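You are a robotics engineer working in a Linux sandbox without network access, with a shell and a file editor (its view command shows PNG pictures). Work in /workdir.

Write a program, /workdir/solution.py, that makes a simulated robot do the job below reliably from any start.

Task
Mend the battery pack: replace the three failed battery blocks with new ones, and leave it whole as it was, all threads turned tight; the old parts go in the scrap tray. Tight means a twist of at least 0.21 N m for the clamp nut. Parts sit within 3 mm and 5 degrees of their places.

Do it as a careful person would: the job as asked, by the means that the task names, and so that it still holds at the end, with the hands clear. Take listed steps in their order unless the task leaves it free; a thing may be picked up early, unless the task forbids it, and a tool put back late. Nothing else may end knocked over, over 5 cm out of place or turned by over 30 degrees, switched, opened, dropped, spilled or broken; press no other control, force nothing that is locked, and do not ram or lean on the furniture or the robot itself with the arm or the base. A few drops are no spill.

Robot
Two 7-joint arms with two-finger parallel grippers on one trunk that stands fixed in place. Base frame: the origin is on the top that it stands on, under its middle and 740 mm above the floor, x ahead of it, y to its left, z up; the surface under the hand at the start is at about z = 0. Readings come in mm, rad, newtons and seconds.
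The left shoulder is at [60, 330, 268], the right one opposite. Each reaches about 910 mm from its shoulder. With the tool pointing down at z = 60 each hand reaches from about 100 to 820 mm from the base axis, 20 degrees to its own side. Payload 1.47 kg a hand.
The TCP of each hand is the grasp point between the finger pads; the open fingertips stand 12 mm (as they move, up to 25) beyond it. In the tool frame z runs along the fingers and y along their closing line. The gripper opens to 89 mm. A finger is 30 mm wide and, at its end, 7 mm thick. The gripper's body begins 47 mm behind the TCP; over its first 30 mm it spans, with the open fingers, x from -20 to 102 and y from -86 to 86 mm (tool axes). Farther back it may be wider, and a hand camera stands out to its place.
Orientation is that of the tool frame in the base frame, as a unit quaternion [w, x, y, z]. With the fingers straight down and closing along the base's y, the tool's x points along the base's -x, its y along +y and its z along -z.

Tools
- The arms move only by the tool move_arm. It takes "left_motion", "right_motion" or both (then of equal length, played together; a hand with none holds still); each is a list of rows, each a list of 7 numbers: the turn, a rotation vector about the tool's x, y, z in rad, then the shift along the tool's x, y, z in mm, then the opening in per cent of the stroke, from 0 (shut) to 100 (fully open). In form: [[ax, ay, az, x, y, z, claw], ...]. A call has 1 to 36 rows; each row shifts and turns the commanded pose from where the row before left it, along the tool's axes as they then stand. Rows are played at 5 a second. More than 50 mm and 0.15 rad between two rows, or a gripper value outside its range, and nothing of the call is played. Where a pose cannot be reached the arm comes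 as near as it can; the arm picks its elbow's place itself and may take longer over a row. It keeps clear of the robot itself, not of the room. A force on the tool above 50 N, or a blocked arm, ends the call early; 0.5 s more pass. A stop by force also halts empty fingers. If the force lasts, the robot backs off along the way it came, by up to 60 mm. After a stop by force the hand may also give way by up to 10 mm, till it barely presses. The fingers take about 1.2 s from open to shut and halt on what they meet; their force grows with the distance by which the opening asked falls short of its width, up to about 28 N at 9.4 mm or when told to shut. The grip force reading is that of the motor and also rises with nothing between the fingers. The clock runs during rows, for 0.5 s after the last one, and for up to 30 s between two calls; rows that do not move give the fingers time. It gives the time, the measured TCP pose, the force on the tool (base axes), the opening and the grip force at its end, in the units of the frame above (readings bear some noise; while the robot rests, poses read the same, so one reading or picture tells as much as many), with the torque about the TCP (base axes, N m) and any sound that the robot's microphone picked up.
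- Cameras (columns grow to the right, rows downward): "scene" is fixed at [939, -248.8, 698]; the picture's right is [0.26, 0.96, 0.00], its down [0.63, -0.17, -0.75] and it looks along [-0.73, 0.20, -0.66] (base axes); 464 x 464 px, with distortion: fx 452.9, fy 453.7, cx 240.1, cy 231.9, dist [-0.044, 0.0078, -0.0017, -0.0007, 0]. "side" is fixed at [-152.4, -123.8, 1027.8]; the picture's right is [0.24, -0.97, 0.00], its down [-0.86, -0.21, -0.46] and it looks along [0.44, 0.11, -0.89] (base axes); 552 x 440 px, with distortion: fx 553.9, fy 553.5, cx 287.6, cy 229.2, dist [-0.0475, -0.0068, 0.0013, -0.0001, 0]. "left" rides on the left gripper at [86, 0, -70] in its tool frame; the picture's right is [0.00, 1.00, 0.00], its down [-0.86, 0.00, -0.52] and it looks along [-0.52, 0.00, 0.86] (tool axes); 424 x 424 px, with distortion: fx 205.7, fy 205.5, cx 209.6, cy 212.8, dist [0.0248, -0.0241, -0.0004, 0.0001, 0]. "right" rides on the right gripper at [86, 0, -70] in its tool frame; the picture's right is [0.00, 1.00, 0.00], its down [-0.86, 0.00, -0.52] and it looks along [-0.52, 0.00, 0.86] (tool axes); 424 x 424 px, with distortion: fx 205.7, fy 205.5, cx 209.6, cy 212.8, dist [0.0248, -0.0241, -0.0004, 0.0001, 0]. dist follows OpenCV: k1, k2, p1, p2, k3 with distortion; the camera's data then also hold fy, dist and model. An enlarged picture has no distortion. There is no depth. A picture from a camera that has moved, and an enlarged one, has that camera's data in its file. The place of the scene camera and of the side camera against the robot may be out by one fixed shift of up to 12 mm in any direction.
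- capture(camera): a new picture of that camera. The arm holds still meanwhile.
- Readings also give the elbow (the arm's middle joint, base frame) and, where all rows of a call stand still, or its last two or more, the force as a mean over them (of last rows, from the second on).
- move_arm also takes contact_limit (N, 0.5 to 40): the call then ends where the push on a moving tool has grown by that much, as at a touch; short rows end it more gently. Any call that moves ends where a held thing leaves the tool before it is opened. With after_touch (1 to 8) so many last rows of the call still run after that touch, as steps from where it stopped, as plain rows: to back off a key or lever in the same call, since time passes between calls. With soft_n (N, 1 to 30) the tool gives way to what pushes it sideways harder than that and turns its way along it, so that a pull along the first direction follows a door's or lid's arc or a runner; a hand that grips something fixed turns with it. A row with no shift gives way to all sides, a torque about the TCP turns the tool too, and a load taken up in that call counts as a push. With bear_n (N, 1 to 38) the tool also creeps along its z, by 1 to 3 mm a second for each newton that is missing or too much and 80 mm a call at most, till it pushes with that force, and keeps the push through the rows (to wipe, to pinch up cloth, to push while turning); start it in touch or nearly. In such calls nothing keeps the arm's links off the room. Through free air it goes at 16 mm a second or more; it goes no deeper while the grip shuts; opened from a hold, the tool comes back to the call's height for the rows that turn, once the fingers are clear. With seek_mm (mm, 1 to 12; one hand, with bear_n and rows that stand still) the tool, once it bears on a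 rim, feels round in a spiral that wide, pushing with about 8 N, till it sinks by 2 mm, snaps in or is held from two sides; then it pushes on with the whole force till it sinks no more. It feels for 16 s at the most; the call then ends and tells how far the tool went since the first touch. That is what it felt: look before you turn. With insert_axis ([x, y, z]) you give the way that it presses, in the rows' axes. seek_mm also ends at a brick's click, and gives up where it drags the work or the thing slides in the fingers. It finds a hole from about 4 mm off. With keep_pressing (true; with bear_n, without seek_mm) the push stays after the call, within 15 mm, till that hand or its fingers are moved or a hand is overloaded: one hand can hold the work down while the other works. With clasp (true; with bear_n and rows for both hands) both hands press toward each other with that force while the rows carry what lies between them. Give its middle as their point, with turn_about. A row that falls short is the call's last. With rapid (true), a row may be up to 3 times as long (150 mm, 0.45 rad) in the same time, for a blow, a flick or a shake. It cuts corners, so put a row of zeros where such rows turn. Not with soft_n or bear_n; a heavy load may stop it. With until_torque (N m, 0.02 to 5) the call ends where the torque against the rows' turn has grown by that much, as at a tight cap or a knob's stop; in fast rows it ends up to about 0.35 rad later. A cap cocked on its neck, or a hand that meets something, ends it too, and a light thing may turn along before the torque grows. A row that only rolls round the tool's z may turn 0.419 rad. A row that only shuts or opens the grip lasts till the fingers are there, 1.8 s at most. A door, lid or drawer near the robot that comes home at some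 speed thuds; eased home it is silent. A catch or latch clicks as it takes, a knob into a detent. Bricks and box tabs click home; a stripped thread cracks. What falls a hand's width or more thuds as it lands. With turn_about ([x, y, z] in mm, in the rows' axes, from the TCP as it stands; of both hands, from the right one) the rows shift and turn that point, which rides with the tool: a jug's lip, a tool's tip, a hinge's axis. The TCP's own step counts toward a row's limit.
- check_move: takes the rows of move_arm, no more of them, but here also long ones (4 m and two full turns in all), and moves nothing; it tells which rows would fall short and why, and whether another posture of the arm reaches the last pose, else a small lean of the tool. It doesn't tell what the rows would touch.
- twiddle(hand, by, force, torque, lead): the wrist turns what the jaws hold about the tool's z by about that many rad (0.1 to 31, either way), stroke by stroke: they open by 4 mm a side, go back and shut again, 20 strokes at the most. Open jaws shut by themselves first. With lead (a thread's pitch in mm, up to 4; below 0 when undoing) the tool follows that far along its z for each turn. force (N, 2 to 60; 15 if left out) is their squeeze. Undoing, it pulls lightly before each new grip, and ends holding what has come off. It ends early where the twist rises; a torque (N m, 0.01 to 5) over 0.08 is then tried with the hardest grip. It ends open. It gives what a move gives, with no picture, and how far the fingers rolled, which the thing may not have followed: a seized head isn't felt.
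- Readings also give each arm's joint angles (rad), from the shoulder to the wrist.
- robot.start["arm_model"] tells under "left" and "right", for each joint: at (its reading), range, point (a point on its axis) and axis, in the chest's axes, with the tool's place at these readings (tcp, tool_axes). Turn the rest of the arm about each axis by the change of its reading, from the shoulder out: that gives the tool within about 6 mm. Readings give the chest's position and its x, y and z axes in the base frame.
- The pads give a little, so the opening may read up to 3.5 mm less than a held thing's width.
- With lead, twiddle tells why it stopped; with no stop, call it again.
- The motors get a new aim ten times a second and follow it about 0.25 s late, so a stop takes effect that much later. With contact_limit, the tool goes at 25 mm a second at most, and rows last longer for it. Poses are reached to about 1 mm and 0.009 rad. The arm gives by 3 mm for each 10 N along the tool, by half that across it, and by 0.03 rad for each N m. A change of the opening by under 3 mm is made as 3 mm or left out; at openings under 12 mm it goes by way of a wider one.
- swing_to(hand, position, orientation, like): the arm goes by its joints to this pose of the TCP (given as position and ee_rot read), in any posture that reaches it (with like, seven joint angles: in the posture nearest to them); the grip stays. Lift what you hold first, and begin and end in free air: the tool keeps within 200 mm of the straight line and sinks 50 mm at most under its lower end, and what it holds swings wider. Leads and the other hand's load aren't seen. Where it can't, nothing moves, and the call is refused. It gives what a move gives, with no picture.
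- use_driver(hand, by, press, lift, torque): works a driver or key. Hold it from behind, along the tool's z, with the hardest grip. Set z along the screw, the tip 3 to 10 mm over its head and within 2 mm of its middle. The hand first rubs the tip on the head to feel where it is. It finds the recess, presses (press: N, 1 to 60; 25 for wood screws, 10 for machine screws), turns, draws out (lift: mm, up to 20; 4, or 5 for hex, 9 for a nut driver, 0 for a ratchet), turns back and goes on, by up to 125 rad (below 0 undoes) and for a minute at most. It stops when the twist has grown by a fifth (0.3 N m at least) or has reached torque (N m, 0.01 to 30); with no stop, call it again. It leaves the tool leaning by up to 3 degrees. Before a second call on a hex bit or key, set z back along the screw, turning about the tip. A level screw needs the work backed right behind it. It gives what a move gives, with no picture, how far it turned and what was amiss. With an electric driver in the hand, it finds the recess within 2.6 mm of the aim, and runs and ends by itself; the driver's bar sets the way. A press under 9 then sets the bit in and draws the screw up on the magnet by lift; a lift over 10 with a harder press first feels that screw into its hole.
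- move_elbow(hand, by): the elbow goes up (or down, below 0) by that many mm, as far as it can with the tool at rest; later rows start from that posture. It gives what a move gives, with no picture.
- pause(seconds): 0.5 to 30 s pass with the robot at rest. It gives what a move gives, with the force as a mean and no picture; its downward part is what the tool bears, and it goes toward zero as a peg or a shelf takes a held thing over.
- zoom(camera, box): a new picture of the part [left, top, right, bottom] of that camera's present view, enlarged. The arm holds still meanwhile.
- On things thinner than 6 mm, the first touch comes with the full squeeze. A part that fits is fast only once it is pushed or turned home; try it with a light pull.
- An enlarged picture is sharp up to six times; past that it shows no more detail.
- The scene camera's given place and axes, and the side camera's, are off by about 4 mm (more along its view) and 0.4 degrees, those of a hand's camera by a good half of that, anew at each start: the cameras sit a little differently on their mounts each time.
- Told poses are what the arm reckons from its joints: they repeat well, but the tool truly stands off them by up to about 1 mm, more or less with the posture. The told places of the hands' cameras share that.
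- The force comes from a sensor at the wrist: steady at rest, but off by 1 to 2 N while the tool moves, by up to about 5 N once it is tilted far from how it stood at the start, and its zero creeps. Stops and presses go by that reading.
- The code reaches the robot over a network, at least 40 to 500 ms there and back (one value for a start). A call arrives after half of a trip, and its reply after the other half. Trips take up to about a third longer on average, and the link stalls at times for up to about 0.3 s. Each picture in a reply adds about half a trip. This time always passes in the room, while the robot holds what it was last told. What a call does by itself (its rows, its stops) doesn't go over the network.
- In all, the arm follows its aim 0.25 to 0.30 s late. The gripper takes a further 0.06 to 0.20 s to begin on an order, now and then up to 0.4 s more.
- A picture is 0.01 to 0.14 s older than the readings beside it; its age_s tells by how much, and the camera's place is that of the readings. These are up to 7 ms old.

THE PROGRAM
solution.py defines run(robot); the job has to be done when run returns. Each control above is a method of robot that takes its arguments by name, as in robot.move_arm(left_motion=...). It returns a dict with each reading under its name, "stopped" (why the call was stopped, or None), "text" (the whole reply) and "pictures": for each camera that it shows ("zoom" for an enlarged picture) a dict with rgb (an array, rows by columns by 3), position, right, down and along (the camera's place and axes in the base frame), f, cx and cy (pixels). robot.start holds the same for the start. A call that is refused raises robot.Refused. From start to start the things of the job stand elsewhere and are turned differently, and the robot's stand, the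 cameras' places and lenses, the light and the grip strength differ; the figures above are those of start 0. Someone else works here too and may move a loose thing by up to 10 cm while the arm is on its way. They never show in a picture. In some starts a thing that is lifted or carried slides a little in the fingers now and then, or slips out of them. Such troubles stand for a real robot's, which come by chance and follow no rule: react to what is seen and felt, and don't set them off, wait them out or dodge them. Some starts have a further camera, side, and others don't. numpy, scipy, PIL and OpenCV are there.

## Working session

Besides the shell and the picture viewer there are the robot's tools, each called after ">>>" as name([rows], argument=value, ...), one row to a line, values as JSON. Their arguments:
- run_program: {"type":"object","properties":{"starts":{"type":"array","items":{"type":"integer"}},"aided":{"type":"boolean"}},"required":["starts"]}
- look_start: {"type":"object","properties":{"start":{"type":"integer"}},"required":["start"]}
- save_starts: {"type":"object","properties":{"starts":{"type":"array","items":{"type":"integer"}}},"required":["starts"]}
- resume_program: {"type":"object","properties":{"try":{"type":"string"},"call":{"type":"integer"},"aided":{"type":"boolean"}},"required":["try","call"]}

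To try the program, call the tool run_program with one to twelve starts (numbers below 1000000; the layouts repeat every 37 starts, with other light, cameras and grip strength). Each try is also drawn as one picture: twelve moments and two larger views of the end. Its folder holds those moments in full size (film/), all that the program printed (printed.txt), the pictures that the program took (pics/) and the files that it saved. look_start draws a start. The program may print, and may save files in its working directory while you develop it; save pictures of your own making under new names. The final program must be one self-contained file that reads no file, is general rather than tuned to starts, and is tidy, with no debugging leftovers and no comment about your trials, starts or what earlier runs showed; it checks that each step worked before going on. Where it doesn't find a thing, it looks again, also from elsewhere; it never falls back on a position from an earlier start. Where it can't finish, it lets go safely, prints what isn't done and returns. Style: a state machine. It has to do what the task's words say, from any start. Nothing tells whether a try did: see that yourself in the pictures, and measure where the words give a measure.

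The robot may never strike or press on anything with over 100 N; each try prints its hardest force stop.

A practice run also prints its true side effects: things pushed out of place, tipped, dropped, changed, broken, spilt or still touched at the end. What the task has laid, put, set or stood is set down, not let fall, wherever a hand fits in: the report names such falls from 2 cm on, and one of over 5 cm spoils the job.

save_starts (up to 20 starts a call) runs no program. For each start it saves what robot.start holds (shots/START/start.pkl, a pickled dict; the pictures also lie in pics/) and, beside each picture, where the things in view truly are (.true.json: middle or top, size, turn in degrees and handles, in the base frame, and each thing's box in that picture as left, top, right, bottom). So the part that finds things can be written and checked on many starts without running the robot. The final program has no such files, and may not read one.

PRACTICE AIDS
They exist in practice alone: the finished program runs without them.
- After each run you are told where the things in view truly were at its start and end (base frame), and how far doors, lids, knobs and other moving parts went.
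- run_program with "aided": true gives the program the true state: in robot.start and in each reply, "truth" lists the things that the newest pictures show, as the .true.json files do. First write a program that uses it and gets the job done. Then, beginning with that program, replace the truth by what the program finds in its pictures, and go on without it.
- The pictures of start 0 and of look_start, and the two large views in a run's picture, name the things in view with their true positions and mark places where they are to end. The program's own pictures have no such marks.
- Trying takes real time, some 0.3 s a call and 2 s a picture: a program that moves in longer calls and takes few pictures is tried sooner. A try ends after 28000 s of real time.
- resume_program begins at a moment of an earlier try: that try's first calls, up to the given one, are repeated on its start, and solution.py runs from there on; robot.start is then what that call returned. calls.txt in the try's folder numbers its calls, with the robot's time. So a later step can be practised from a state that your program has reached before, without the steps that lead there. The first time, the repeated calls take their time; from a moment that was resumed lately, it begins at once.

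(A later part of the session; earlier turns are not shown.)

```bash
cd /workdir && cat src/c_vision.py
```

```text
# ---------------------------------------------------------------- seeing

# Mixes of R, G and B in which a material is brighter than what lies round it.
CHANNELS = {'red': (1, -1, 0), 'yellow': (0, 1, -1), 'green': (-0.5, 1, -0.5), 'white': (0, 0.3, 0.7),
            'orange': (1, 0, -1), 'brass': (1, 0, -0.4), 'hole': (-1, 0, 0), 'black': (1, -1.7, 0.7)}
FAR = 3000.0
LEVEL = np.array([1, 1, 0, 0, 0, 1])     # the freedoms of a thing that stands on the table


def materials(rgb):
    """How much each pixel looks like each material, from 0 to 1."""
    r, g, b = np.moveaxis(cv2.GaussianBlur(rgb, (0, 0), 0.6) + 4.0, -1, 0)
    warm, sunny, bright = (r - g) / (r + g), (g - b) / (g + b), (r + g + b) / 3
    leafy = (g - (r + b) / 2) / bright
    plain = ramp(leafy, 0.12, 0.07) * ramp(abs(warm), 0.16, 0.1) * ramp(abs(sunny), 0.16, 0.1)
    table = ramp(leafy, 0.06, 0.12) * ramp(leafy, 0.45, 0.33) * ramp(warm, -0.02, -0.06)
    daylight = np.median(np.r_[bright[(table > 0.5) & (bright > 45)], np.full(2000, 75)])
    shade = ramp(bright / daylight, 0.56, 0.42) * ramp(warm, 0.1, 0.04)    # dark sides take on the table's green
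    glare = ramp(np.minimum(r, g), 215, 240) * ramp(sunny, 0.0, 0.03)
    return {'red': ramp(warm, 0.1, 0.22) * ramp(sunny, 0.19, 0.11),
            'orange': ramp(warm, 0.11, 0.19) * ramp(sunny, 0.1, 0.17),
            'yellow': np.maximum(ramp(sunny, 0.1, 0.22) * ramp(warm, -0.09, -0.03) * ramp(warm, 0.26, 0.16), glare),
            'green': ramp(leafy, 0.3, 0.42) * ramp(warm, -0.05, -0.12),
            'table': table * (1 - shade),
            'plain': np.maximum(plain * ramp(bright, 165, 125), shade),
            'any': np.ones_like(plain),
            'white': plain * ramp(bright, 95, 125)}


class View:
    """A picture, freed of distortion, with its camera's place and the solids that hide parts of the scene in it."""

    def __init__(self, picture, mount=np.eye(4), cover=()):
        f, cx, cy = picture['f'], picture['cx'], picture['cy']
        self.lens = np.array([[f, 0, cx], [0, picture.get('fy', f), cy], [0, 0, 1.0]])
        rgb, bends = np.float32(picture['rgb']), np.array(picture.get('dist', [0.0] * 5), float)
        self.rgb = cv2.undistort(rgb, self.lens, bends)
        self.open = np.float32(cv2.undistort(np.ones(rgb.shape[:2], np.float32), self.lens, bends) > 0.99)
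        self.told = np.eye(4)
        self.told[:3, :3] = Rotation.from_matrix(np.c_[picture['right'], picture['down'], picture['along']]).as_matrix()
        self.told[:3, 3] = picture['position']
        self.camera = self.told @ mount
        self.depth = np.full(self.open.shape, FAR, np.float32)
        self.layers = {}
        for solid in cover:
            corners = self.project(solid)[0].clip(-5000, 5000).round().astype(np.int32)
            cv2.fillConvexPoly(self.open, cv2.convexHull(corners), 0)

    def project(self, points, camera=None):
        """Pixels of points in the base frame, and the mm that a pixel spans at each."""
        local = apply(inv(self.camera if camera is None else camera), points)
        depth = np.maximum(local[..., 2], 5.0)
        return self.lens[:2, 2] + self.lens.diagonal()[:2] * local[..., :2] / depth[..., None], depth / self.lens[0, 0]

    def layer(self, name):
        if name not in self.layers:
            self.layers[name] = cv2.GaussianBlur(self.rgb @ np.float32(CHANNELS[name]), (0, 0), 0.9)
        return self.layers[name]

    @cached_property
    def looks(self):
        return materials(self.rgb)

    @staticmethod
    def sample(image, pixels):
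        pixels = pixels.astype(np.float32)
        return cv2.remap(image, pixels[..., 0], pixels[..., 1], cv2.INTER_LINEAR, borderValue=0)

    def expect(self, things, table):
        """Takes in what is known to be there: things as (model, pose), and the table top's limits in x and y.

        That gives the depth of each pixel, and how well the known scene explains its colour.
        """
        (height, width), eye = self.open.shape, self.camera[:3, 3]
        rays = np.stack(np.broadcast_arrays(np.arange(0.5, width, 2), np.arange(0.5, height, 2)[:, None], 1), -1)
        rays = rays @ (self.camera[:3, :3] @ inv(self.lens)).T
        depth = eye[2] / np.maximum(-rays[..., 2], eye[2] / FAR)
        hits = eye[:2] + depth[..., None] * rays[..., :2]
        shown = np.where(((hits > table[0]) & (hits < table[1])).all(-1), 0, MATERIALS.index('any'))
        for model, T in things:
            pixels = (self.project(apply(T, model.corners))[0] / 2).clip(0, width).astype(int)
            window = tuple(slice(low, high + 2) for low, high in zip(pixels.min(0), pixels.max(0)))[::-1]
            near, material = model.cast(apply(inv(T), eye), rays[window] @ T[:3, :3])
            shown[window] = np.where(near < depth[window], material, shown[window])
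            depth[window] = np.minimum(near, depth[window])
        self.depth, shown = (cv2.resize(np.float32(image), (width, height), interpolation=cv2.INTER_NEAREST)
                             for image in (depth, shown))
        doubt = np.ones((2 * int(1 + 2 * self.lens[0, 0] / eye[2]) + 1,) * 2)
        self.known = np.max([cv2.dilate(np.uint8(shown == k), doubt) * self.looks[name]
                             for k, name in enumerate(MATERIALS)], 0)
        self.clear = self.depth * self.open * (shown != MATERIALS.index('any'))
        self.clear[[0, -1]] = self.clear[:, [0, -1]] = 0
        self.gains = np.stack([self.looks[name] - self.known for name in MATERIALS])
        return self


def mosaic(views, names, points):
    """The materials at a grid of points, as a mean over the views that show them, and where any does."""
    sums, total = {name: 0.0 for name in names}, 0.0
    for view in views:
        pixels, size = view.project(points)
        weight = view.sample(view.open, pixels) / np.float32(size) ** 2
        total = total + weight
        for name in names:
            sums[name] = sums[name] + weight * view.sample(view.looks[name], pixels)
    return {name: sums[name] / np.maximum(total, 1e-6) for name in names}, np.float32(total > 1e-3)


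def detect(views, model, centre, half, step, count=1):
    """The likeliest upright poses of a model in a window of the table, as (score, pose), best first."""
    reach = max(np.hypot(abs(x) + a / 2, abs(y) + b / 2) for _, x, y, a, b, _ in model.pattern)
    points = grid(centre, np.add(half, reach), step, model.face)
    maps, seen = mosaic(views, {p[0] for p in model.pattern}, points)
    offsets = grid((0, 0), (reach, reach), step, 0)
    best, best_yaw = np.full(seen.shape, -9.0), np.zeros(seen.shape)
    for yaw in np.arange(0, model.period, min(10.0, np.degrees(7 / reach))):
        local = offsets @ pose(yaw=yaw)[:3, :3]
        score = 0.0
        for name, x, y, a, b, weight in model.pattern:
            inside = np.float32(ramp(a / 2 - abs(local[..., 0] - x), -step / 2, step / 2)
                                * ramp(b / 2 - abs(local[..., 1] - y), -step / 2, step / 2))
            inside /= inside.sum()
            shown = cv2.filter2D(seen, -1, inside, borderType=cv2.BORDER_CONSTANT)
            found = cv2.filter2D(maps[name], -1, inside, borderType=cv2.BORDER_CONSTANT)
            score = score + weight * found / (0.3 + 0.7 * shown)
        best_yaw[score > best] = yaw
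        best = np.maximum(best, score)
    best[(abs(points[..., :2] - centre) > half).any(-1)] = -9.0
    hits = []
    for _ in range(count):
        at = np.unravel_index(best.argmax(), best.shape)
        T = pose(*points[at][:2], 0, best_yaw[at])
        hits.append((best[at], T))
        best[(abs(apply(inv(T), points)[..., :2]) < model.half[:2] * 1.6).all(-1)] = -9.0
    return hits


def find_edges(view, camera, model, T, span):
    """Looks for the outline of each mark within span mm of where the pose T puts it.

    Gives a row for each point of it in view: the model's point, the pixel found, the normal in mm a pixel,
    the weight (0 where no edge shows) and the point's share of its mark.
    """
    found = []
    for channel, points in model.marks:
        pixels = view.project(apply(T, points), camera)[0]
        start = cv2.convexHull(pixels.astype(np.float32), returnPoints=False)[:, 0]
        start, end = (start, np.roll(start, -1)) if len(points) > 2 else np.array([[0], [1]])
        side = pixels[end] - pixels[start]
        length = np.linalg.norm(side, axis=1) + 1e-9
        number = int(np.clip(length.sum() / 3, 8, 80))
        due = np.sqrt(np.linalg.norm(points[end] - points[start], axis=1))   # short sides get more than their share
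        way = (np.arange(number) + 0.5) / number * due.sum()
        k = np.searchsorted(np.cumsum(due), way)
        share = 1 - (np.cumsum(due)[k] - way) / due[k]
        local = points[start[k]] + share[:, None] * (points[end[k]] - points[start[k]])
        at, size = view.project(apply(T, local), camera)
        normal = np.c_[side[k, 1], -side[k, 0]] / length[k, None]
        limit = np.maximum(span / size, 2.5)
        steps = np.linspace(-1, 1, 41) * limit[:, None]
        line = at[:, None] + steps[..., None] * normal[:, None]
        usable = view.sample(view.open, at[:, None] + np.array([[-3], [0], [3]]) * normal[:, None]).min(1) > 0.99
        usable &= view.sample(view.depth, at[None])[0] > size * view.lens[0, 0] - 6
        layer = view.layer(channel)
        fall = view.sample(layer, line - normal[:, None]) - view.sample(layer, line + normal[:, None])
        fall *= view.sample(view.open, line) > 0.99
        peak = (fall * (1 - 0.5 * np.linspace(-1, 1, 41) ** 2)).argmax(1)
        near = abs(steps - steps[np.arange(number), peak, None]) < np.maximum(2.0, limit / 19)[:, None]
        top = (fall * near).max(1)
        mass = near * np.maximum(fall - 0.6 * top[:, None], 0) + 1e-9
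        shift = (mass * steps).sum(1) / mass.sum(1)
        good = (top > 7) & (peak > 0) & (peak < 40)
        weight = good * np.sqrt(8 / number) * ramp(top, 0, 25) / (0.15 + 0.3 * size)
        found.append(np.c_[local, at + shift[:, None] * normal, normal * size[:, None], weight,
                           np.full(number, 1 / number)][usable])
    return np.vstack(found)


def fit(views, model, T, spread, spans=(6, 3, 1.5, 1), mount_spread=()):
    """Fits a pose to the outlines in the views; spread is how far each of its six freedoms may be off.

    With mount_spread the error in the camera's mount is fitted too. Gives the pose, the mount's correction and
    a quality: the share of the outline that was found where they put it, in the direction where it is least.
    """
    spread = np.r_[spread, mount_spread]
    x, unit, pivot = np.zeros(len(spread)), np.eye(len(spread)), pose(z=model.face)

    def unpack(x):
        values = np.r_[x * spread, np.zeros(6)]
        return T @ pivot @ twist(values[:6]) @ inv(pivot), twist(values[6:12])

    def misses(x):
        thing, mount = unpack(x)
        pixels = np.vstack([view.project(apply(thing, e[:, :3]), view.camera @ mount)[0]
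                            for view, e in zip(views, edges)])
        return ((pixels - every[:, 3:5]) * every[:, 5:7]).sum(1)

    for span in spans:
        thing, mount = unpack(x)
        edges = [find_edges(view, view.camera @ mount, model, thing, span) for view in views]
        every = np.vstack(edges)
        miss = misses(x)
        slope = np.stack([(misses(x + 0.01 * e) - miss) / 0.01 for e in unit], 1)
        step = np.zeros(len(x))
        for soft in np.geomspace(span, span / 4, 10):
            weight = every[:, 7] ** 2 / (1 + ((miss + slope @ step) / soft) ** 2) ** 2
            step = -np.linalg.solve(slope.T * weight @ slope + unit, slope.T * weight @ miss + x)
        x = x + step
    size = np.linalg.norm(every[:, 5:7], axis=1)
    normal = every[:, 5:7] / size[:, None]
    agree = (every[:, 7] > 0) & (abs(misses(x)) < 0.5 + 0.6 * size)
    shown, found = (normal.T * weight @ normal for weight in (every[:, 8], every[:, 8] * agree))
    return (*unpack(x), np.linalg.eigvals(np.linalg.solve(shown + 0.03 * np.eye(2), found)).real.min())


def weigh(views, skin, poses, gains=True):
    """For each pose: the sum, over the pixels that the skin would cover, of how much better it explains them than
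    the known scene does (or without gains, of how well it does), and their number."""
    points = np.float32(np.c_[skin[:, :3], np.ones(len(skin))].T)
    planes = np.float32(np.c_[skin[:, 3:6], -(skin[:, :3] * skin[:, 3:6]).sum(1)].T)
    total, area, backward = 0.0, 0.0, inv(poses)
    for view in views:
        height, width = view.clear.shape
        u, v, depth = np.moveaxis(np.float32(view.lens @ inv(view.camera)[:3] @ poses) @ points, 1, 0)
        depth = np.maximum(depth, 20)
        at = np.int32(v / depth + 0.5).clip(0, height - 1) * width + np.int32(u / depth + 0.5).clip(0, width - 1)
        weight = np.maximum(np.float32(backward @ view.camera[:, 3]) @ planes, 0) / (depth * depth * depth)
        weight *= depth < view.clear.take(at) + 3
        gain = view.gains.take(at + np.int32(skin[:, 6]) * height * width)
        total = total + (weight * (gain if gains else gain + view.known.take(at))).sum(1)
        area = area + weight.sum(1)
    return total, area + 1e-9


def refine(views, model, poses, stages, level):
    """Improves poses by random trials, and gives them best first. Level ones only slide and turn on the table.

    Each stage is (poses kept, points of skin, rounds, step in mm).
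    """
    random, middle, brood = np.random.default_rng(1), pose(*model.centre), 8
    scale = np.r_[1, 1, 1, 80 / np.linalg.norm(model.half * (1 - np.eye(3)), axis=1)] * (LEVEL if level else 1)

    def score(trials):
        lowest = (trials[:, 2, :3] @ skin[:, :3].T).min(1) + trials[:, 2, 3]
        gain, area = weigh(views, skin, trials)
        return gain + 0.03 * area * np.minimum(lowest + 1, 0)

    for keep, count, rounds, step in stages:
        skin = model.skin[:count]
        scores = score(poses)
        best = np.argsort(-scores)[:keep]
        poses, scores = poses[best], scores[best]
        for _ in range(rounds):
            shape = len(poses), brood, 6
            moves = twist(step * scale * random.normal(size=shape) * random.choice((0, 0, 0.4, 1), shape))
            trials = poses[:, None] @ middle @ moves @ inv(middle)
            tried = score(trials.reshape(-1, 4, 4)).reshape(-1, brood)
            better = tried.max(1) > scores
            poses[better], scores[better] = trials[better, tried.argmax(1)[better]], tried.max(1)[better]
    return poses[np.argsort(-scores)]


def locate(views, model, places, level=False):
    """The pose in which a model, near some of the places, best explains what the known scene leaves unexplained."""
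    random = np.random.default_rng(2)
    votes, voters = np.zeros(len(places)), np.full(len(places), 0.7)
    for view in views:
        pixels, size = view.project(places)
        at = tuple(pixels.round().astype(int).clip(0, np.array(view.clear.shape[::-1]) - 1).T[::-1])
        seen = size * view.lens[0, 0] < view.clear[at]
        votes += seen * view.gains[np.unique(model.skin[:, 6]).astype(int)].max(0)[at]
        voters += seen
    likely = np.maximum(votes / voters, 0) ** 3 + 1e-9
    start, end = places[random.choice(len(places), (2, 6000), p=likely / likely.sum())]
    along = end - start + random.normal(size=start.shape)
    close = np.linalg.norm(along, axis=1, keepdims=True) < 2 * model.half.max()
    angles = np.c_[np.arctan2(along[:, 1], along[:, 0]), np.arctan2(-along[:, 2], np.hypot(along[:, 0], along[:, 1])),
                   random.integers(4, size=len(along)) * np.pi / 2]
    seeds = np.c_[start + close * along / 2, angles]
    if level:
        seeds[:, 2], angles = model.centre[2], angles * (1, 0, 0)
    seeds[:, 3:] = Rotation.from_euler('ZYX', angles).as_rotvec(degrees=True)
    poses = refine(views, model, twist(seeds) @ pose(*-model.centre), ((200, 120, 6, 14), (30, 300, 12, 6)), level)
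    flips = Rotation.create_group('C4' if level else 'O').as_rotvec(degrees=True)
    flips = pose(*model.centre) @ twist(np.c_[0 * flips, flips]) @ pose(*-model.centre)
    for count, stages in ((3, ((40, 600, 10, 4), (6, 1500, 12, 2))), (1, ((8, 3000, 10, 2), (3, None, 12, 0.8)))):
        poses = refine(views, model, (poses[:count, None] @ flips).reshape(-1, 4, 4), stages, level)
    return poses[0]


def likeness(views, model, T):
    """How well the pixels that a model would cover at a pose match it, and how much better than the known scene."""
    (match, area), (gain, _) = (weigh(views, model.skin, T[None], gains) for gains in (False, True))
    return (match / area)[0], (gain / area)[0]
```

```bash
cd /workdir && cat src/d_arm.py src/e_bench.py
```

```text
# ---------------------------------------------------------------- moving

SLIDE = 14.0    # how far a part may have slid down in the fingers


class Trouble(Exception):
    """A step did not go as it should."""


class Slip(Trouble):
    """A part fell out of the fingers."""


class Arm:
    """One arm with its gripper and camera. It keeps track of the commanded pose, since rows are relative to it."""

    STROKE = 88.8       # mm of opening at 100 per cent
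    WRIST = 145.0       # degrees that the last joint is turned either way when screwing

    def __init__(self, robot, side):
        self.robot, self.side, self.name = robot, side, f'{side} arm'
        self.sign = 1 if side == 'left' else -1
        self.readings = dict(robot.start)
        self.shoulder = np.array(robot.start['arm_model'][side]['point'][0][:2])
        self.lens = View(robot.start['pictures'][side])
        self.camera_on_tool = inv(self.pose) @ self.lens.told
        self.mount = np.eye(4)          # correction of the camera's told place
        self.pack = None                # the pack's pose as this arm reckons it
        self.parked = False
        self.aim, self.landings = self.pose, 0
        self.opening = self.width
        self.grip = None                # the grip that it has on a part, or is about to take
        self.load, self.held = None, None   # the part in the fingers and its pose in the tool frame

    def read(self, name):
        return self.readings[f'{self.side}_{name}']

    @property
    def pose(self):
        w, x, y, z = self.read('ee_rot')
        T = np.eye(4)
        T[:3, :3] = Rotation.from_quat([x, y, z, w]).as_matrix()
        T[:3, 3] = self.read('position')
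        return T

    @property
    def width(self):
        return float(self.read('width'))

    @property
    def wrist(self):
        return np.degrees(self.read('joint angles')[6])

    def polar(self, T):
        offset = T[:2, 3] - self.shoulder
        return np.linalg.norm(offset), np.degrees(np.arctan2(offset[1], offset[0]))

    def winding(self, T):
        """How far the wrist is turned from its lower stop with the tool at T; it cannot pass 0 or 360."""
        return (self.sign * (heading(T) - self.polar(T)[1]) + 5) % 360 - 5

    def upright(self, x, y, z, winding):
        """The tool pointing down at a place, with the wrist wound so far."""
        return pose(x, y, z, self.polar(pose(x, y))[1] + self.sign * winding) @ DOWN

    def takes(self, T):
        """Whether a pose of the tool lies within the arm's range and the wrist's."""
        return within_lean(T) and 20 < self.winding(T) < 335 and 130 < self.polar(T)[0] < 720

    def hull(self):
        """Points on the hand and on what it holds, also where that may have slid to, in the tool frame."""
        points = gripper_points(round(max(self.width, self.opening)))
        if self.load is None:
            return points
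        load = apply(self.held, self.load.model.skin[:200, :3])
        return np.r_[points, load, load + (0, 0, SLIDE - 4)]

    # -- paths

    def line(self, target, step=40.0, start=None):
        """Poses in a straight line to a target that is turned but little."""
        start = self.aim if start is None else start
        whole = untwist(inv(start) @ target)
        count = int(max(np.linalg.norm(whole[:3]) / step, np.linalg.norm(whole[3:]) / 8) + 0.999)
        return [start @ twist(whole * k / count) for k in range(1, count + 1)]

    def sweep(self, start, end, turning):
        """Poses from start to end that keep off the shoulder and the wrist's stops.

        The hand turns during the stretch of the way given as turning.
        """
        share = np.linspace(0, 1, 401)[:, None]
        points = start[:3, 3] + share * (end[:3, 3] - start[:3, 3])
        offsets = points[:, :2] - self.shoulder
        radius = np.linalg.norm(offsets, axis=1, keepdims=True)
        least = np.minimum(radius[0] + share * (radius[-1] - radius[0]), 260)
        points[:, :2] = self.shoulder + offsets * np.maximum(least / radius, 1)
        w0, w1 = self.wrist + 180 + wrap(self.winding(start) - self.wrist - 180), self.winding(end)
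        lean0, lean1 = (untwist(inv(pose(yaw=heading(T)) @ DOWN) @ T)[3:] for T in (start, end))
        turn = ramp(share, *turning)
        bearing = np.degrees(np.unwrap(np.arctan2(offsets[:, 1], offsets[:, 0])))[:, None]
        path = np.c_[points, bearing + self.sign * (w0 + turn * (w1 - w0)), lean0 + turn * (lean1 - lean0)]
        steps = np.diff(path, axis=0)
        effort = np.maximum(np.linalg.norm(steps[:, :3], axis=1) / 42, np.linalg.norm(steps[:, 3:], axis=1) / 8)
        effort = np.r_[0, np.cumsum(effort + 1e-9)]
        marks = np.linspace(0, effort[-1], int(effort[-1]) + 2)[1:]
        return [pose(*p[:4]) @ DOWN @ twist([0, 0, 0, *p[4:]])
                for p in np.transpose([np.interp(marks, effort, column) for column in path.T])]

    def progress(self, poses):
        """The pose on a path that is nearest to the measured one: there a stop leaves the commanded pose."""
        nearest = []
        for a, b in zip(poses, poses[1:]):
            row, done = untwist(inv(a) @ b), untwist(inv(a) @ self.pose)
            part = row * np.clip(row @ done / (row @ row + 1e-9), -1, 1)
            nearest.append((np.linalg.norm(done - part), a @ twist(part)))
        return min(nearest, key=lambda pair: pair[0])[1]

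    def rows(self, poses, start=None):
        claw = min(100.0, 100 * self.opening / self.STROKE)
        steps = [untwist(inv(a) @ b) for a, b in zip([self.aim if start is None else start] + poses, poses)]
        return [[round(float(v), 6) for v in (*np.radians(s[3:]), *s[:3], claw)] for s in steps]

    def reaches(self, poses):
        """Whether the arm can follow these poses from where it is."""
        stride = len(poses) // 36 + 1
        rows = self.rows(poses[(len(poses) - 1) % stride::stride])
        return 'fall short' not in self.robot.check_move(**{self.side + '_motion': rows})['text']

    # -- motions

    def play(self, poses, **options):
        """Moves through the poses. Tells whether a limit among the options ended the move early."""
        for first in range(0, len(poses), 36):
            chunk = poses[first:first + 36]
            reply = self.robot.move_arm(**{self.side + '_motion': self.rows(chunk)}, **options)
            self.readings, self.parked = reply, False
            short = 'out of reach' in reply['text'] or reply['stopped'] and not options
            if short:
                self.aim, self.landings = self.pose, 0
            else:
                self.aim = self.progress([self.aim] + chunk) if reply['stopped'] else chunk[-1]
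            if self.load is not None and (self.width < 6 or 'left the tool' in reply['text']):
                part = self.unload('astray')
                part.lost, part.fell, self.aim, self.landings = True, True, self.pose, 0
                raise Slip(f'the {part.name} slipped out of the fingers')
            if short:
                raise Trouble(f'the {self.name} did not get there')
            if reply['stopped']:
                return True
        return False

    def fly(self, poses):
        """Moves through free air, where the measured pose tells how well the commanded one is known."""
        if poses:
            self.play(poses)
            self.landings += 1
            error = untwist(inv(self.aim) @ self.pose)
            self.aim = self.aim @ twist(error / (1 if abs(error).max() > 2.5 else min(self.landings, 6)))

    def feel(self, target, limit, step=8.0):
        """Moves in a line until the push grows by limit N; tells whether it did."""
        return self.play(self.line(target, step), contact_limit=limit)

    def bear(self, poses, force):
        """Moves through the poses while it pushes along the tool with a force."""
        self.play(poses, bear_n=force)
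        self.aim, self.landings = self.pose, 0

    def hold(self, part, T):
        """Counts a part at the pose T as held. The fingers centre it and square it up."""
        off = untwist(inv(self.pose) @ T @ self.grip.pose)
        self.load, self.held = part, twist(off * (1, 0, 1, 0, 1, 0)) @ inv(self.grip.pose)
        part.place, part.fell = 'hand', False

    def unload(self, place):
        part, self.load = self.load, None
        part.place, part.pose = place, self.pose @ self.held
        return part

    def heard(self, sound):
        return any(sound in line for line in self.readings['text'].splitlines() if 'heard' in line)

    def set_fingers(self, opening):
        self.opening = opening
        self.play([self.aim])

    def room(self, way):
        """Degrees that the wrist can still turn clockwise (way 1) or back (way -1), as seen from above."""
        return self.WRIST + self.sign * way * self.wrist

    def spin(self, start, axis, angle, lead=0.0, step=23.5, **options):
        """Turns clockwise from a pose about an upright axis, sinking by lead a turn.

        Gives the angle turned, and whether a limit ended the turn.
        """
        wrist, pivot = self.wrist, pose(*axis)
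        poses = [pivot @ pose(z=-lead * a / 360, yaw=-a) @ inv(pivot) @ start
                 for a in np.linspace(0, angle, int(abs(angle) / step) + 2)]
        stopped = self.play(self.line(start, 5) + poses[1:], **options)
        rough = self.sign * (wrist - self.wrist)
        return rough + wrap(heading(start) - heading(self.pose) - rough), stopped

    # -- pictures

    def look(self, focus=None, at_load=False):
        """A picture from the hand's camera, enlarged round the points of focus if there are any."""
        height, width = self.lens.open.shape
        side = width
        if focus is not None:
            pixels = self.lens.project(focus, self.pose @ self.camera_on_tool @ self.mount)[0]
            low, high = pixels.min(0).clip(0, width), pixels.max(0).clip(0, width)
            side = int(max((high - low).max() * 1.1 + 24, width / 5.5))
        if side < 0.85 * width:
            left, top = (int(v) for v in ((low + high - side) / 2).clip(0, (width - side, height - side)))
            picture = self.robot.zoom(camera=self.side, box=[left, top, left + side, top + side])['pictures']['zoom']
        else:
            picture = self.robot.capture(camera=self.side)['pictures'][self.side]
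        cover = gripper_solids(self.width)
        if self.load is not None and not at_load:
            load = apply(self.held, self.load.model.corners * (1.03, 1.15, 1))
            cover.append(np.r_[load, load + (0, 0, SLIDE - 4)])
        return View(picture, self.mount, [apply(self.pose, solid) for solid in cover])


# ---------------------------------------------------------------- the bench

SAFE_HEIGHT = 80.0      # above whatever may stand on the table unseen


class Part:
    """A thing on the bench. Its place is 'pack', 'table', 'tray', 'hand' or, if it lies any other way, 'astray'."""

    def __init__(self, name, model, home=None):
        self.name, self.model = name, model
        self.place, self.pose = None if home is None else 'pack', None
        self.home = np.eye(4) if home is None else home     # where it belongs, in the pack's frame
        self.lost = True        # it has to be looked for
        self.arm = None         # the arm that takes it off the pack
        self.spot = None        # room on the table that is kept for it
        self.fast = True        # turned tight
        self.fell = False       # it came to lie where it does by slipping out of the fingers
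        self.tries = 0          # to take it from there
        self.failures = []      # grips that did not work


def gap(points, things):
    """How far each point is from the nearest of some things, given as (model, pose); below 0 inside."""
    gaps = np.full(points.shape[:-1], 150.0)
    for model, T in things:
        local = apply(inv(T), points)
        apart = outside(abs(local - model.centre) - model.half)
        near = apart < np.minimum(gaps, 20)
        apart[near] = model.gap(local[near])
        gaps = np.minimum(gaps, apart)
    return gaps


def clearance(tool, points, things):
    """The least gap that points on the tool have on its way in to a pose."""
    return gap(np.array([apply(backed(tool, way), points) for way in (0, 12, 30, 60, 110)]), things).min()


def best_opening(tool, width, things):
    """The opening that leaves the fingers most room round a part that is among the things, as (room, opening)."""
    openings = [round(width + extra, 1) for extra in (3.4, 6, 11, 20)]
    return max(((min(clearance(tool, gripper_points(opening), things), 9), opening) for opening in openings),
               key=lambda choice: choice[0])


def alike(a, b, distance, angle):
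    between = untwist(inv(a) @ b)
    return np.linalg.norm(between[:3]) < distance and np.linalg.norm(between[3:]) < angle


class Bench:
    """What stands on the table, for keeping clear of it and for finding room and grips."""

    CELL = 5.0

    def __init__(self, parts, arms):
        self.parts = parts
        self.fixtures = [(COLUMN, pose(*at)) for at in ((0, 0), *(arm.shoulder for arm in arms))]
        self.floor = grid((350, 0), (350, 650), self.CELL, 0)
        self.bare = np.zeros(self.floor.shape[:2])      # distance to anything that is not table top
        self.top = np.array([[0, -650], [700, 650]])    # limits of the table top

    def chart(self, views, pack):
        """Maps the table top, and the leaflet that leans behind the pack."""
        maps = mosaic(views, ('table', 'white'), self.floor)[0]
        table = cv2.blur(maps['table'], (3, 3)) > 0.5
        self.bare = self.CELL * distance_transform_edt(np.pad(table, 1))[1:-1, 1:-1]
        inner = self.floor[self.bare > 20, :2]
        self.top = np.array([inner.min(0) - 15, inner.max(0) + 15])
        paper = self.floor[cv2.morphologyEx(np.uint8(maps['white'] > 0.5), cv2.MORPH_OPEN, np.ones((3, 7))) > 0]
        paper = paper[(paper[:, 0] > pack[0, 3] + 75) & (abs(paper[:, 1] - pack[1, 3]) < 400)]
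        feet = []
        for yaw in range(-30, 31) if len(paper) else ():
            x, y, _ = apply(pose(yaw=-yaw), paper).T
            foot = y[x < x.min() + 10]
            feet.append((len(foot), pose(yaw=yaw) @ pose(x.min(), (foot.min() + foot.max()) / 2, pitch=22)))
        if feet:
            self.fixtures[3:] = [(LEAFLET, max(feet, key=lambda foot: foot[0])[1] @ pose(LEAFLET.half[0], 0, -80))]

    def things(self, *skip):
        """The model and pose of all that is known, but for the parts and places to skip."""
        return self.fixtures + [(part.model, part.pose) for part in self.parts
                                if not part.lost and part not in skip and part.place not in (*skip, 'hand')]

    def contents(self, holder):
        """A part and, if it is the pack or the tray, all that is in it."""
        return [part for part in self.parts
                if part is holder or holder.model in (PACK, TRAY) and part.place == holder.place]

    def shift(self, holder, T):
        """Takes note that a part stands at T, with all that is in it."""
        move = T @ inv(holder.pose)
        for part in self.contents(holder):
            part.pose = move @ part.pose

    def grasps(self, part, T, arms, rank):
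        """Ways to take a part that lies at T, the best first, as (arm, grip, opening); rank prices an arm and grip."""
        things = self.things(part) + [(part.model, T)]

        def priced(grips):
            for (number, grip), arm in product(enumerate(grips), arms):
                tool = T @ grip.pose
                if tool[2, 2] < -0.5 and arm.takes(tool):
                    failed = sum(alike(grip.pose, other.pose, 12, 25) for other in part.failures)
                    cost = (rank(arm, grip) + grip.cost + 60 * failed + abs(arm.polar(tool)[0] - 420) / 30
                            + 15 * (1 + tool[2, 2]) + abs(arm.winding(tool) - arm.winding(arm.aim)) / 60)
                    yield cost, (grip.cost, number, arm.side), arm, grip, None

        queue = [(45, (), None, None, None), *priced(part.model.usual_grips)]
        heapify(queue)
        while queue:
            cost, key, arm, grip, opening = heappop(queue)
            if arm is None:
                for entry in priced(part.model.other_grips):
                    heappush(queue, (entry[0] + cost, *entry[1:]))
            elif opening is not None:
                yield arm, grip, opening
            else:
                tool = T @ grip.pose
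                points = apply(tool, gripper_points(round(grip.width + 3.4, 1)))
                if points[:, 2].min() > 1.5 and gap(points, things).min() > -0.8:
                    room, opening = best_opening(tool, grip.width, things)
                    low = apply(tool, gripper_points(opening))[:, 2].min()
                    if room > -0.8 and low > 1.5:
                        heappush(queue, (cost + 60 / (room + 1.2) + 10 / low, key, arm, grip, opening))

    def free_spots(self, arm, part, rest, grip, tray=None):
        """Poses in which an arm can lay a part on the bare table or in the tray, as (cost, pose), the best first."""
        things = self.things(part)
        kept = [(other.model, other.spot) for other in self.parts if other is not part and other.spot is not None]
        frame, floor, bare, others = np.eye(4), self.floor, self.bare, things + kept
        if tray:
            frame, floor = raised(tray.pose, TRAY_FLOOR), grid((0, 0), TRAY.half[:2], self.CELL, 0)
            bare, others = (TRAY.half - 4 - abs(floor))[..., :2].min(-1), self.things(part, tray)
        places = apply(frame, floor)
        room = np.float32(np.min([bare, *(gap(places + (0, 0, z), others) for z in (8, 45))], 0))
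        x, y = np.moveaxis(places[..., :2] - arm.shoulder, -1, 0)
        radius, half = np.hypot(x, y), abs(apply(rest, part.model.corners)).max(0)[:2]
        offsets, spots = grid((0, 0), (half.max() + 10,) * 2, self.CELL, 0), {}
        leaning = 1 + (rest @ grip)[2, 2]
        for yaw in range(0, 360, 90 if tray else 15):
            margin = cv2.erode(room, np.uint8((abs(offsets @ pose(yaw=yaw)[:3, :3])[..., :2] <= half + 1).all(-1)))
            winding = arm.sign * (heading(frame @ pose(yaw=yaw) @ rest @ grip) - np.degrees(np.arctan2(y, x))) % 360
            cost = (np.linalg.norm(places - part.pose[:3, 3], axis=-1) / 20 + abs(radius - 410) * (0.05 + leaning)
                    + abs(winding - arm.winding(part.pose @ grip)) / 30
                    - (np.linalg.norm(floor, axis=-1) / 2 if tray else np.minimum(margin, 50)))
            usable = (margin > 12) & (radius > (160 if tray else 235)) & (radius < 600) & (abs(winding - 180) < 140)
            for i, j in sorted(np.argwhere(usable), key=lambda at: -cost[at[0], at[1]]):
                spots[yaw, i // 12, j // 12] = cost[i, j], *floor[i, j], yaw
        hand = gripper_points(round(part.model.width + 11))
        hull = np.r_[hand, apply(inv(grip), part.model.skin[:200, :3])]
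        for cost, *spot in sorted(spots.values()):
            T = frame @ pose(*spot) @ rest
            if clearance(T @ grip, hull, others) > 10 and (not tray or clearance(T @ grip, hand, things) > 1):
                yield cost, T

    def hover(self, arm, T):
        """The nearest pose back from T at which the hand can move sideways."""
        ways, hull = np.arange(0, 200, 6.0), arm.hull()
        points = np.array([apply(backed(T, way), hull) for way in ways])
        gaps = gap(points, self.things()).min(1)
        blocked = (gaps < min(12, gaps[-1] - 1)) | (points[..., 2].min(1) < SAFE_HEIGHT)
        return backed(T, ways[blocked].max(initial=-6) + 6)

    def route(self, arm, target):
        """Poses to a target in free air: up as far as needed, across, and down."""
        hull, things, ends = arm.hull(), self.things(), (arm.aim, target)
        margin = min(8, *(gap(apply(T, hull), things).min() - 1 for T in ends))
        lowest = max(max(T[2, 3], SAFE_HEIGHT + T[2, 3] - apply(T, hull)[:, 2].min()) for T in ends)
        for height, turning in product(np.arange(lowest, lowest + 330, 20), ((0, 1), (0, 0.4), (0.6, 1))):
            start, end = (raised(T, height - T[2, 3]) for T in ends)
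            way = arm.sweep(start, end, turning)
            points = np.array([apply(T, hull) for T in way])
            if points[..., 2].min() > SAFE_HEIGHT - 8 and gap(points, things).min() > margin:
                return arm.line(start) + way + arm.line(target, start=end)
        raise Trouble(f'there is no way for the {arm.name}')
```

```bash
cd /workdir && cat src/f_hands.py
```

```text
# ---------------------------------------------------------------- handling

# How far each freedom of a pose may be off before a fit: x, y, z, roll, pitch, yaw.
STANDING, END_SEEN = (5, 5, 0.01, 0.01, 0.01, 4), (0.1, 5, 0.7, 0.01, 0.01, 2)
LYING, IN_HAND, MOUNT = (3, 3, 3, 3, 3, 3), (0.2, 0.5, 4, 0.1, 0.1, 0.5), (3, 3, 4, 0.3, 0.3, 0.3)
GOOD_FIT = 0.45
SNUG, ENOUGH, TIGHT = 0.15, 0.27, 0.36      # twists, in N m
# Shifts of a part along and across itself, and of its ends in a turn, that are tried when it does not go in.
NUDGES = ((0, 0, 0), (1.1, 0, 0), (-1.1, 0, 0), (0, 1.1, 0), (0, -1.1, 0), (0, 0, 1), (0, 0, -1),
          *product((1.1, -1.1), (1.1, -1.1), (0,)), (2.3, 0, 0), (-2.3, 0, 0))


class Hands:
    """The skills that the steps of the job are made of. One arm works at a time; the other is parked."""

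    def __init__(self, robot, pack, parts):
        self.pack = pack
        self.arms = [Arm(robot, side) for side in ('left', 'right')]
        self.bench = Bench(parts, self.arms)

    # -- getting about

    def travel(self, target):
        self.arm.fly(self.bench.route(self.arm, target))

    def approach(self, T):
        self.travel(self.bench.hover(self.arm, T))

    def rise(self):
        self.arm.fly(self.arm.line(self.bench.hover(self.arm, self.arm.aim), 12))

    def park(self, arm):
        if not arm.parked:
            self.arm = arm
            self.travel(arm.upright(330, arm.sign * 500, 380, np.clip(arm.winding(arm.aim), 60, 300)))
            arm.parked = True

    def use(self, arm):
        self.park(self.arms[arm is self.arms[0]])
        self.arm = arm
        if arm.pack is not None:
            self.bench.shift(self.pack, arm.pack)

    def nearest(self, T):
        return min(self.arms, key=lambda arm: arm.polar(T)[0])

    def can_go(self, T):
        """Whether the working arm gets to a pose, coming from above."""
        above = self.bench.hover(self.arm, T)
        try:
            return self.arm.reaches(self.bench.route(self.arm, above) + self.arm.line(T, 20, above))
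        except Trouble:
            return False

    def first_reachable(self, choices):
        """The first of some (arm, tool pose, opening, choice) that can be reached; that arm is then the working one."""
        missed = []
        for arm, tool, opening, choice in choices:
            if len(missed) > 24:
                break
            if not any(other is arm and alike(T, tool, 70, 14) for other, T in missed):
                self.use(arm)
                arm.opening = opening
                if self.can_go(tool):
                    return choice
                missed.append((arm, tool))
        return None

    def advance(self, target, slack, overshoot=0.0, rim=0.0):
        """Goes in to a pose from above, feeling its way; tells whether it came within slack mm of it.

        From the height of a rim on it goes slowly, and it pushes harder only once it is past that.
        """
        arm, way = self.arm, (backed(target, 1) - target)[:3, 3]
        above, end = backed(target, (arm.aim - target)[:3, 3] @ way), backed(target, -overshoot)
        if not alike(arm.aim, above, 0.15, 0.1):
            arm.fly(arm.line(above))
        slow = backed(target, rim + 3) if rim else end
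        arm.play(arm.line(slow, 8) + arm.line(end, 1.8, slow), contact_limit=4)
        if slack <= (arm.pose - target)[:3, 3] @ way < (rim - 4 if rim else np.inf):
            arm.feel(end, 9, 2 if rim else 8)
        return (arm.pose - target)[:3, 3] @ way < slack

    # -- looking

    def look(self, focus, *skip):
        return self.arm.look(focus).expect(self.bench.things(*skip), self.bench.top)

    def orbit(self, centre, height, aside, focus, turn):
        """Views from all round a place, as far as the arm gets there."""
        arm, views = self.arm, []
        windings = np.array([30, 120, 210, 300]) + turn % 30
        for winding in windings[::-1 if arm.winding(arm.aim) > 180 else 1]:
            x, y = apply(arm.upright(*centre, 0, winding), (aside, 0, 0))[:2]
            offset = np.array([max(x, 210), y]) - arm.shoulder
            x, y = arm.shoulder + offset * np.clip(np.linalg.norm(offset), 270, 600) / np.linalg.norm(offset)
            tool = self.bench.hover(arm, arm.upright(x, y, height, winding))
            if self.can_go(tool):
                self.travel(tool)
                views.append(self.look(focus))
        return views

    def sight(self, part, spread=STANDING, strict=False):
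        """Looks at a part where it is thought to be; tells whether it is there. Unless strict, its colours will do.

        Its pose is put right if it stands a little off, but in the pack it has to be in its seat.
        """
        model, views = part.model, [self.look(apply(part.pose, part.model.corners * 1.1), part)]
        nearby = refine(views, model, np.array([part.pose] * 4), ((4, 600, 8, 8), (2, 2000, 8, 2)), True)[0]
        for T in (part.pose, nearby) if part.place != 'astray' else ():
            T, _, quality = fit(views, model, T, spread)
            if quality > GOOD_FIT:
                T = levelled(T, part.pose[2, 3])
                if part.place == 'pack':
                    part.lost = not alike(T, part.pose, 3, 360)
                elif not alike(T, part.pose, 1.2, 1):
                    self.bench.shift(part, T)
                return not part.lost
        here, there = (weigh(views, model.skin, T[None])[0][0] for T in (part.pose, nearby))
        part.lost = strict or likeness(views, model, part.pose)[0] < 0.5 or here < 0.75 * there
        return not part.lost

    def see_load(self):
        """Sees how far a block has slid down in the fingers."""
        arm, model = self.arm, self.arm.load.model
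        views = [arm.look(apply(arm.pose @ arm.held, model.corners), at_load=True)]
        T, _, quality = max((fit(views, model, arm.pose @ pose(z=slide) @ arm.held, IN_HAND, (4, 2, 1, 1))
                             for slide in (0, 4, 8, 12)), key=lambda result: result[2])
        if quality > GOOD_FIT:
            arm.held[2, 3] = (inv(arm.pose) @ T)[2, 3]

    def feel_load(self, seat, rim):
        """Lets a bar touch the posts of its seat beside its holes. That levels it and tells how far it has slid."""
        arm = self.arm
        tool = raised(seat, rim) @ pose(x=6.5) @ inv(arm.held)
        self.approach(tool)
        if not self.advance(tool, SLIDE, overshoot=4, rim=SLIDE) or (arm.pose - tool)[2, 3] < -2.5:
            raise Trouble(f'the {arm.load.name} does not meet its posts')
        arm.held = pose(z=(arm.pose - tool)[2, 3]) @ arm.held
        self.rise()

    # -- taking

    def close_in(self, part):
        """Brings the open fingers round a part, looking on the way; tells whether it stayed where it was."""
        grip, length = self.arm.grip, part.model.half[0]
        long = length > 100 and part.place != 'astray' and grip.cost == 0
        self.approach(part.pose @ grip.pose @ pose(x=length - 90 if long else 0))   # with the near end in view
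        if not self.sight(part):
            return False
        if long:
            self.approach(part.pose @ grip.pose)
        for way in (0,) if part.place == 'pack' or part.model.half[2] > 25 else (32, 0):
            if not self.advance(backed(part.pose @ grip.pose, way), 2.5):
                part.lost = part.place != 'pack'
                part.failures.append(grip)
                raise Trouble(f'the fingers do not get round the {part.name}')
            if part.place != 'pack' and not self.sight(part, END_SEEN if long else STANDING):
                self.rise()
                return False
        return True

    def reach_for(self, part, arms, rank):
        """Brings open fingers round a part. Where no grip fits, it is drawn into the open instead."""
        ways = self.bench.grasps(part, part.pose, arms, rank)
        grip = self.first_reachable((arm, part.pose @ grip.pose, opening, grip) for arm, grip, opening in ways)
        if grip is None:
            self.drag(part)
            return False
        self.arm.grip = grip
        return self.close_in(part)

    def squeeze(self, part):
        arm = self.arm
        arm.set_fingers(0)
        if abs(arm.width - arm.grip.width) > (4 if arm.grip.cost == 0 else 7):
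            part.lost = part.place != 'pack'
            part.failures.append(arm.grip)
            raise Trouble(f'the fingers did not close on the {part.name}')

    def pick(self, part, arms, rank):
        """Takes a part up; tells whether it has it. One that lies astray may be caught, so it is lifted gently."""
        part.tries += 1
        if not self.reach_for(part, arms, rank):
            return False
        arm, astray = self.arm, part.place == 'astray'
        self.squeeze(part)
        arm.hold(part, part.pose)
        before = arm.aim
        if astray and arm.feel(self.bench.hover(arm, before), 18):
            arm.feel(before, 10)
            self.let_go('astray')
            part.lost = True
            part.failures.append(arm.grip)
            raise Trouble(f'the {part.name} is caught')
        self.rise()
        part.tries, part.failures = 0, []
        return True

    def drag(self, part):
        """Draws a part toward open room, with shut fingertips pressed on it."""
        if part.place == 'pack':
            raise Trouble(f'no hand gets to the {part.name}')
        things, skin, hand = self.bench.things(part), part.model.skin[:400], gripper_points(0)
        points, middle = apply(part.pose, skin[:, :3]), apply(part.pose, part.model.centre)
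        tops = points[skin[:, 3:6] @ part.pose[2, :3] > 0.7 * np.linalg.norm(skin[:, 3:6], axis=1)]
        tops = tops[np.argsort(np.linalg.norm((tops - middle)[:, :2], axis=1) - tops[:, 2])[:60:4]]
        ways = ring(0, 0, 0, 50)
        rooms = gap(points + np.multiply.outer((0.1, 0.3, 0.6, 1), ways)[:, :, None], things).min(-1)
        worth = np.minimum(rooms, 30).sum(0) + 20 * np.minimum(rooms.min(0), 0) - np.hypot(*(middle + ways - (350, 0, 0)).T[:2]) / 20

        def choices():
            for way, top, yaw, arm in product(ways[np.argsort(-worth)[:3]], tops, range(0, 360, 30), self.arms):
                tool = pose(*top, yaw) @ pose(z=fingertip(0)) @ DOWN
                end = pose(*way) @ tool
                if all(arm.takes(T) and clearance(T, hand, things) > 1.5 for T in (tool, end)):
                    yield arm, tool, 0, (tool, end)

        choice = self.first_reachable(choices())
        if choice is None:
            raise Trouble(f'no hand gets to the {part.name}')
        arm, (tool, end) = self.arm, choice
        self.approach(tool)
        part.lost = True
        if self.advance(tool, 6, overshoot=6):
            arm.bear(arm.line(raised(end, arm.aim[2, 3] - tool[2, 3]), 4), 7)
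        self.rise()

    # -- placing

    def let_go(self, place, seat=None):
        """Opens the fingers as far as there is room. The part is taken to stand in a seat if one is given."""
        arm = self.arm
        part, tool = arm.unload(place), arm.aim
        if seat is not None:
            tool = pose(*(seat - part.pose)[:3, 3]) @ arm.pose
            part.pose = seat
        opening = best_opening(tool, arm.grip.width, self.bench.things())[1]
        sunk = 1.5 - apply(arm.aim, gripper_points(opening))[:, 2].min()
        arm.play(arm.line(raised(arm.aim, max(sunk, 0))))
        arm.set_fingers(opening)

    def bring_over(self, spots):
        """Carries the load over the first of the spots that the arm gets to, and gives that spot."""
        arm = self.arm
        spot = self.first_reachable((arm, spot @ inv(arm.held), 0, spot) for spot in spots)
        if spot is None:
            raise Trouble(f'there is no room for the {arm.load.name}')
        self.approach(spot @ inv(arm.held))
        return spot

    def set_down(self, spot, place):
        """Lays the load on a spot that the hand is over. If it does not stand there as meant, it counts as lost."""
        arm, part = self.arm, self.arm.load
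        if not self.advance(spot @ inv(arm.held), SLIDE, overshoot=6):
            self.bench.bare[np.linalg.norm(self.bench.floor - spot[:3, 3], axis=-1) < 40] = 0
            for other in self.bench.parts:
                near = other.place in ('table', 'tray', 'astray') and np.linalg.norm((other.pose - spot)[:2, 3]) < 250
                other.lost |= near
            raise Trouble(f'the {part.name} met something on its way down')
        self.let_go(*((place, levelled(arm.pose @ arm.held, spot[2, 3])) if arm.grip.cost == 0 else ('astray',)))
        self.rise()
        part.lost = part.place == 'astray' or not self.sight(part)

    def insert(self, goal, rim, slack, holds=lambda: True, prepare=lambda: None):
        """Brings the load down past a rim into its seat, trying round it until it goes in and holds."""
        arm = self.arm
        for along, across, turn in NUDGES:
            seat = goal @ pose(along, across, 0, np.degrees(turn / arm.load.model.half[0]))
            self.approach(seat @ inv(arm.held))
            prepare()
            if self.advance(seat @ inv(arm.held), slack, 5, rim) and holds():
                return
            self.rise()
        raise Trouble(f'the {arm.load.name} does not go into its place')

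    def snaps(self):
        """Presses the load down, harder and harder; tells whether it snapped home."""
        for force in (30, 38):
            self.arm.bear([self.arm.aim] * 6, force)
            if self.arm.heard('snap'):
                return True
        return False

    def probe(self, T):
        """How far above a pose the shut fingertips meet something."""
        tool = T @ pose(z=fingertip(0)) @ DOWN
        self.arm.set_fingers(0)
        self.approach(tool)
        self.advance(tool, 2, overshoot=4)
        height = (self.arm.pose - tool)[2, 3]
        self.rise()
        return height

    # -- threads

    def regrip(self, nut, way):
        """Takes a fresh grip on a nut, with the wrist wound back for a turn clockwise (way 1) or back (way -1)."""
        arm, axis = self.arm, nut.pose[:2, 3]
        if arm.opening < NUT.width:
            arm.set_fingers(NUT.width + 9)
        arm.spin(pose(*axis, nut.pose[2, 3] + NUT.height, heading(arm.aim)) @ DOWN, axis, -way * max(arm.room(-way), 0))
        self.squeeze(nut)

    def turn(self, nut, angle, **options):
        """Turns the nut in the fingers clockwise; tells whether a limit among the options stopped it."""
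        turned, stopped = self.arm.spin(self.arm.aim, nut.pose[:2, 3], angle, THREAD, **options)
        nut.pose = raised(nut.pose, -turned * THREAD / 360)
        return stopped

    def wring(self, nut, goal):
        """Turns a nut on in steps until it bears a twist at rest; gives the most that it bore."""
        arm, most = self.arm, 0.0
        for _ in range(140):
            if arm.opening > 0 or arm.room(1) < 0:
                self.regrip(nut, 1)
            self.turn(nut, 15 if most < 0.13 else 4)
            most = max(most, arm.read('ft_torque')[2])
            if most > goal:
                break
        nut.pose = levelled(nut.pose, NUT_SEAT if most > SNUG else max(nut.pose[2, 3], NUT_SEAT))
        return most

    def on_thread(self):
        """Tries the nut in the fingers with a light pull; if it comes off, it stays lifted."""
        arm, before = self.arm, self.arm.aim
        if not arm.feel(raised(before, 6), 5, 1.5):
            return False
        arm.play([before])
        return True
```

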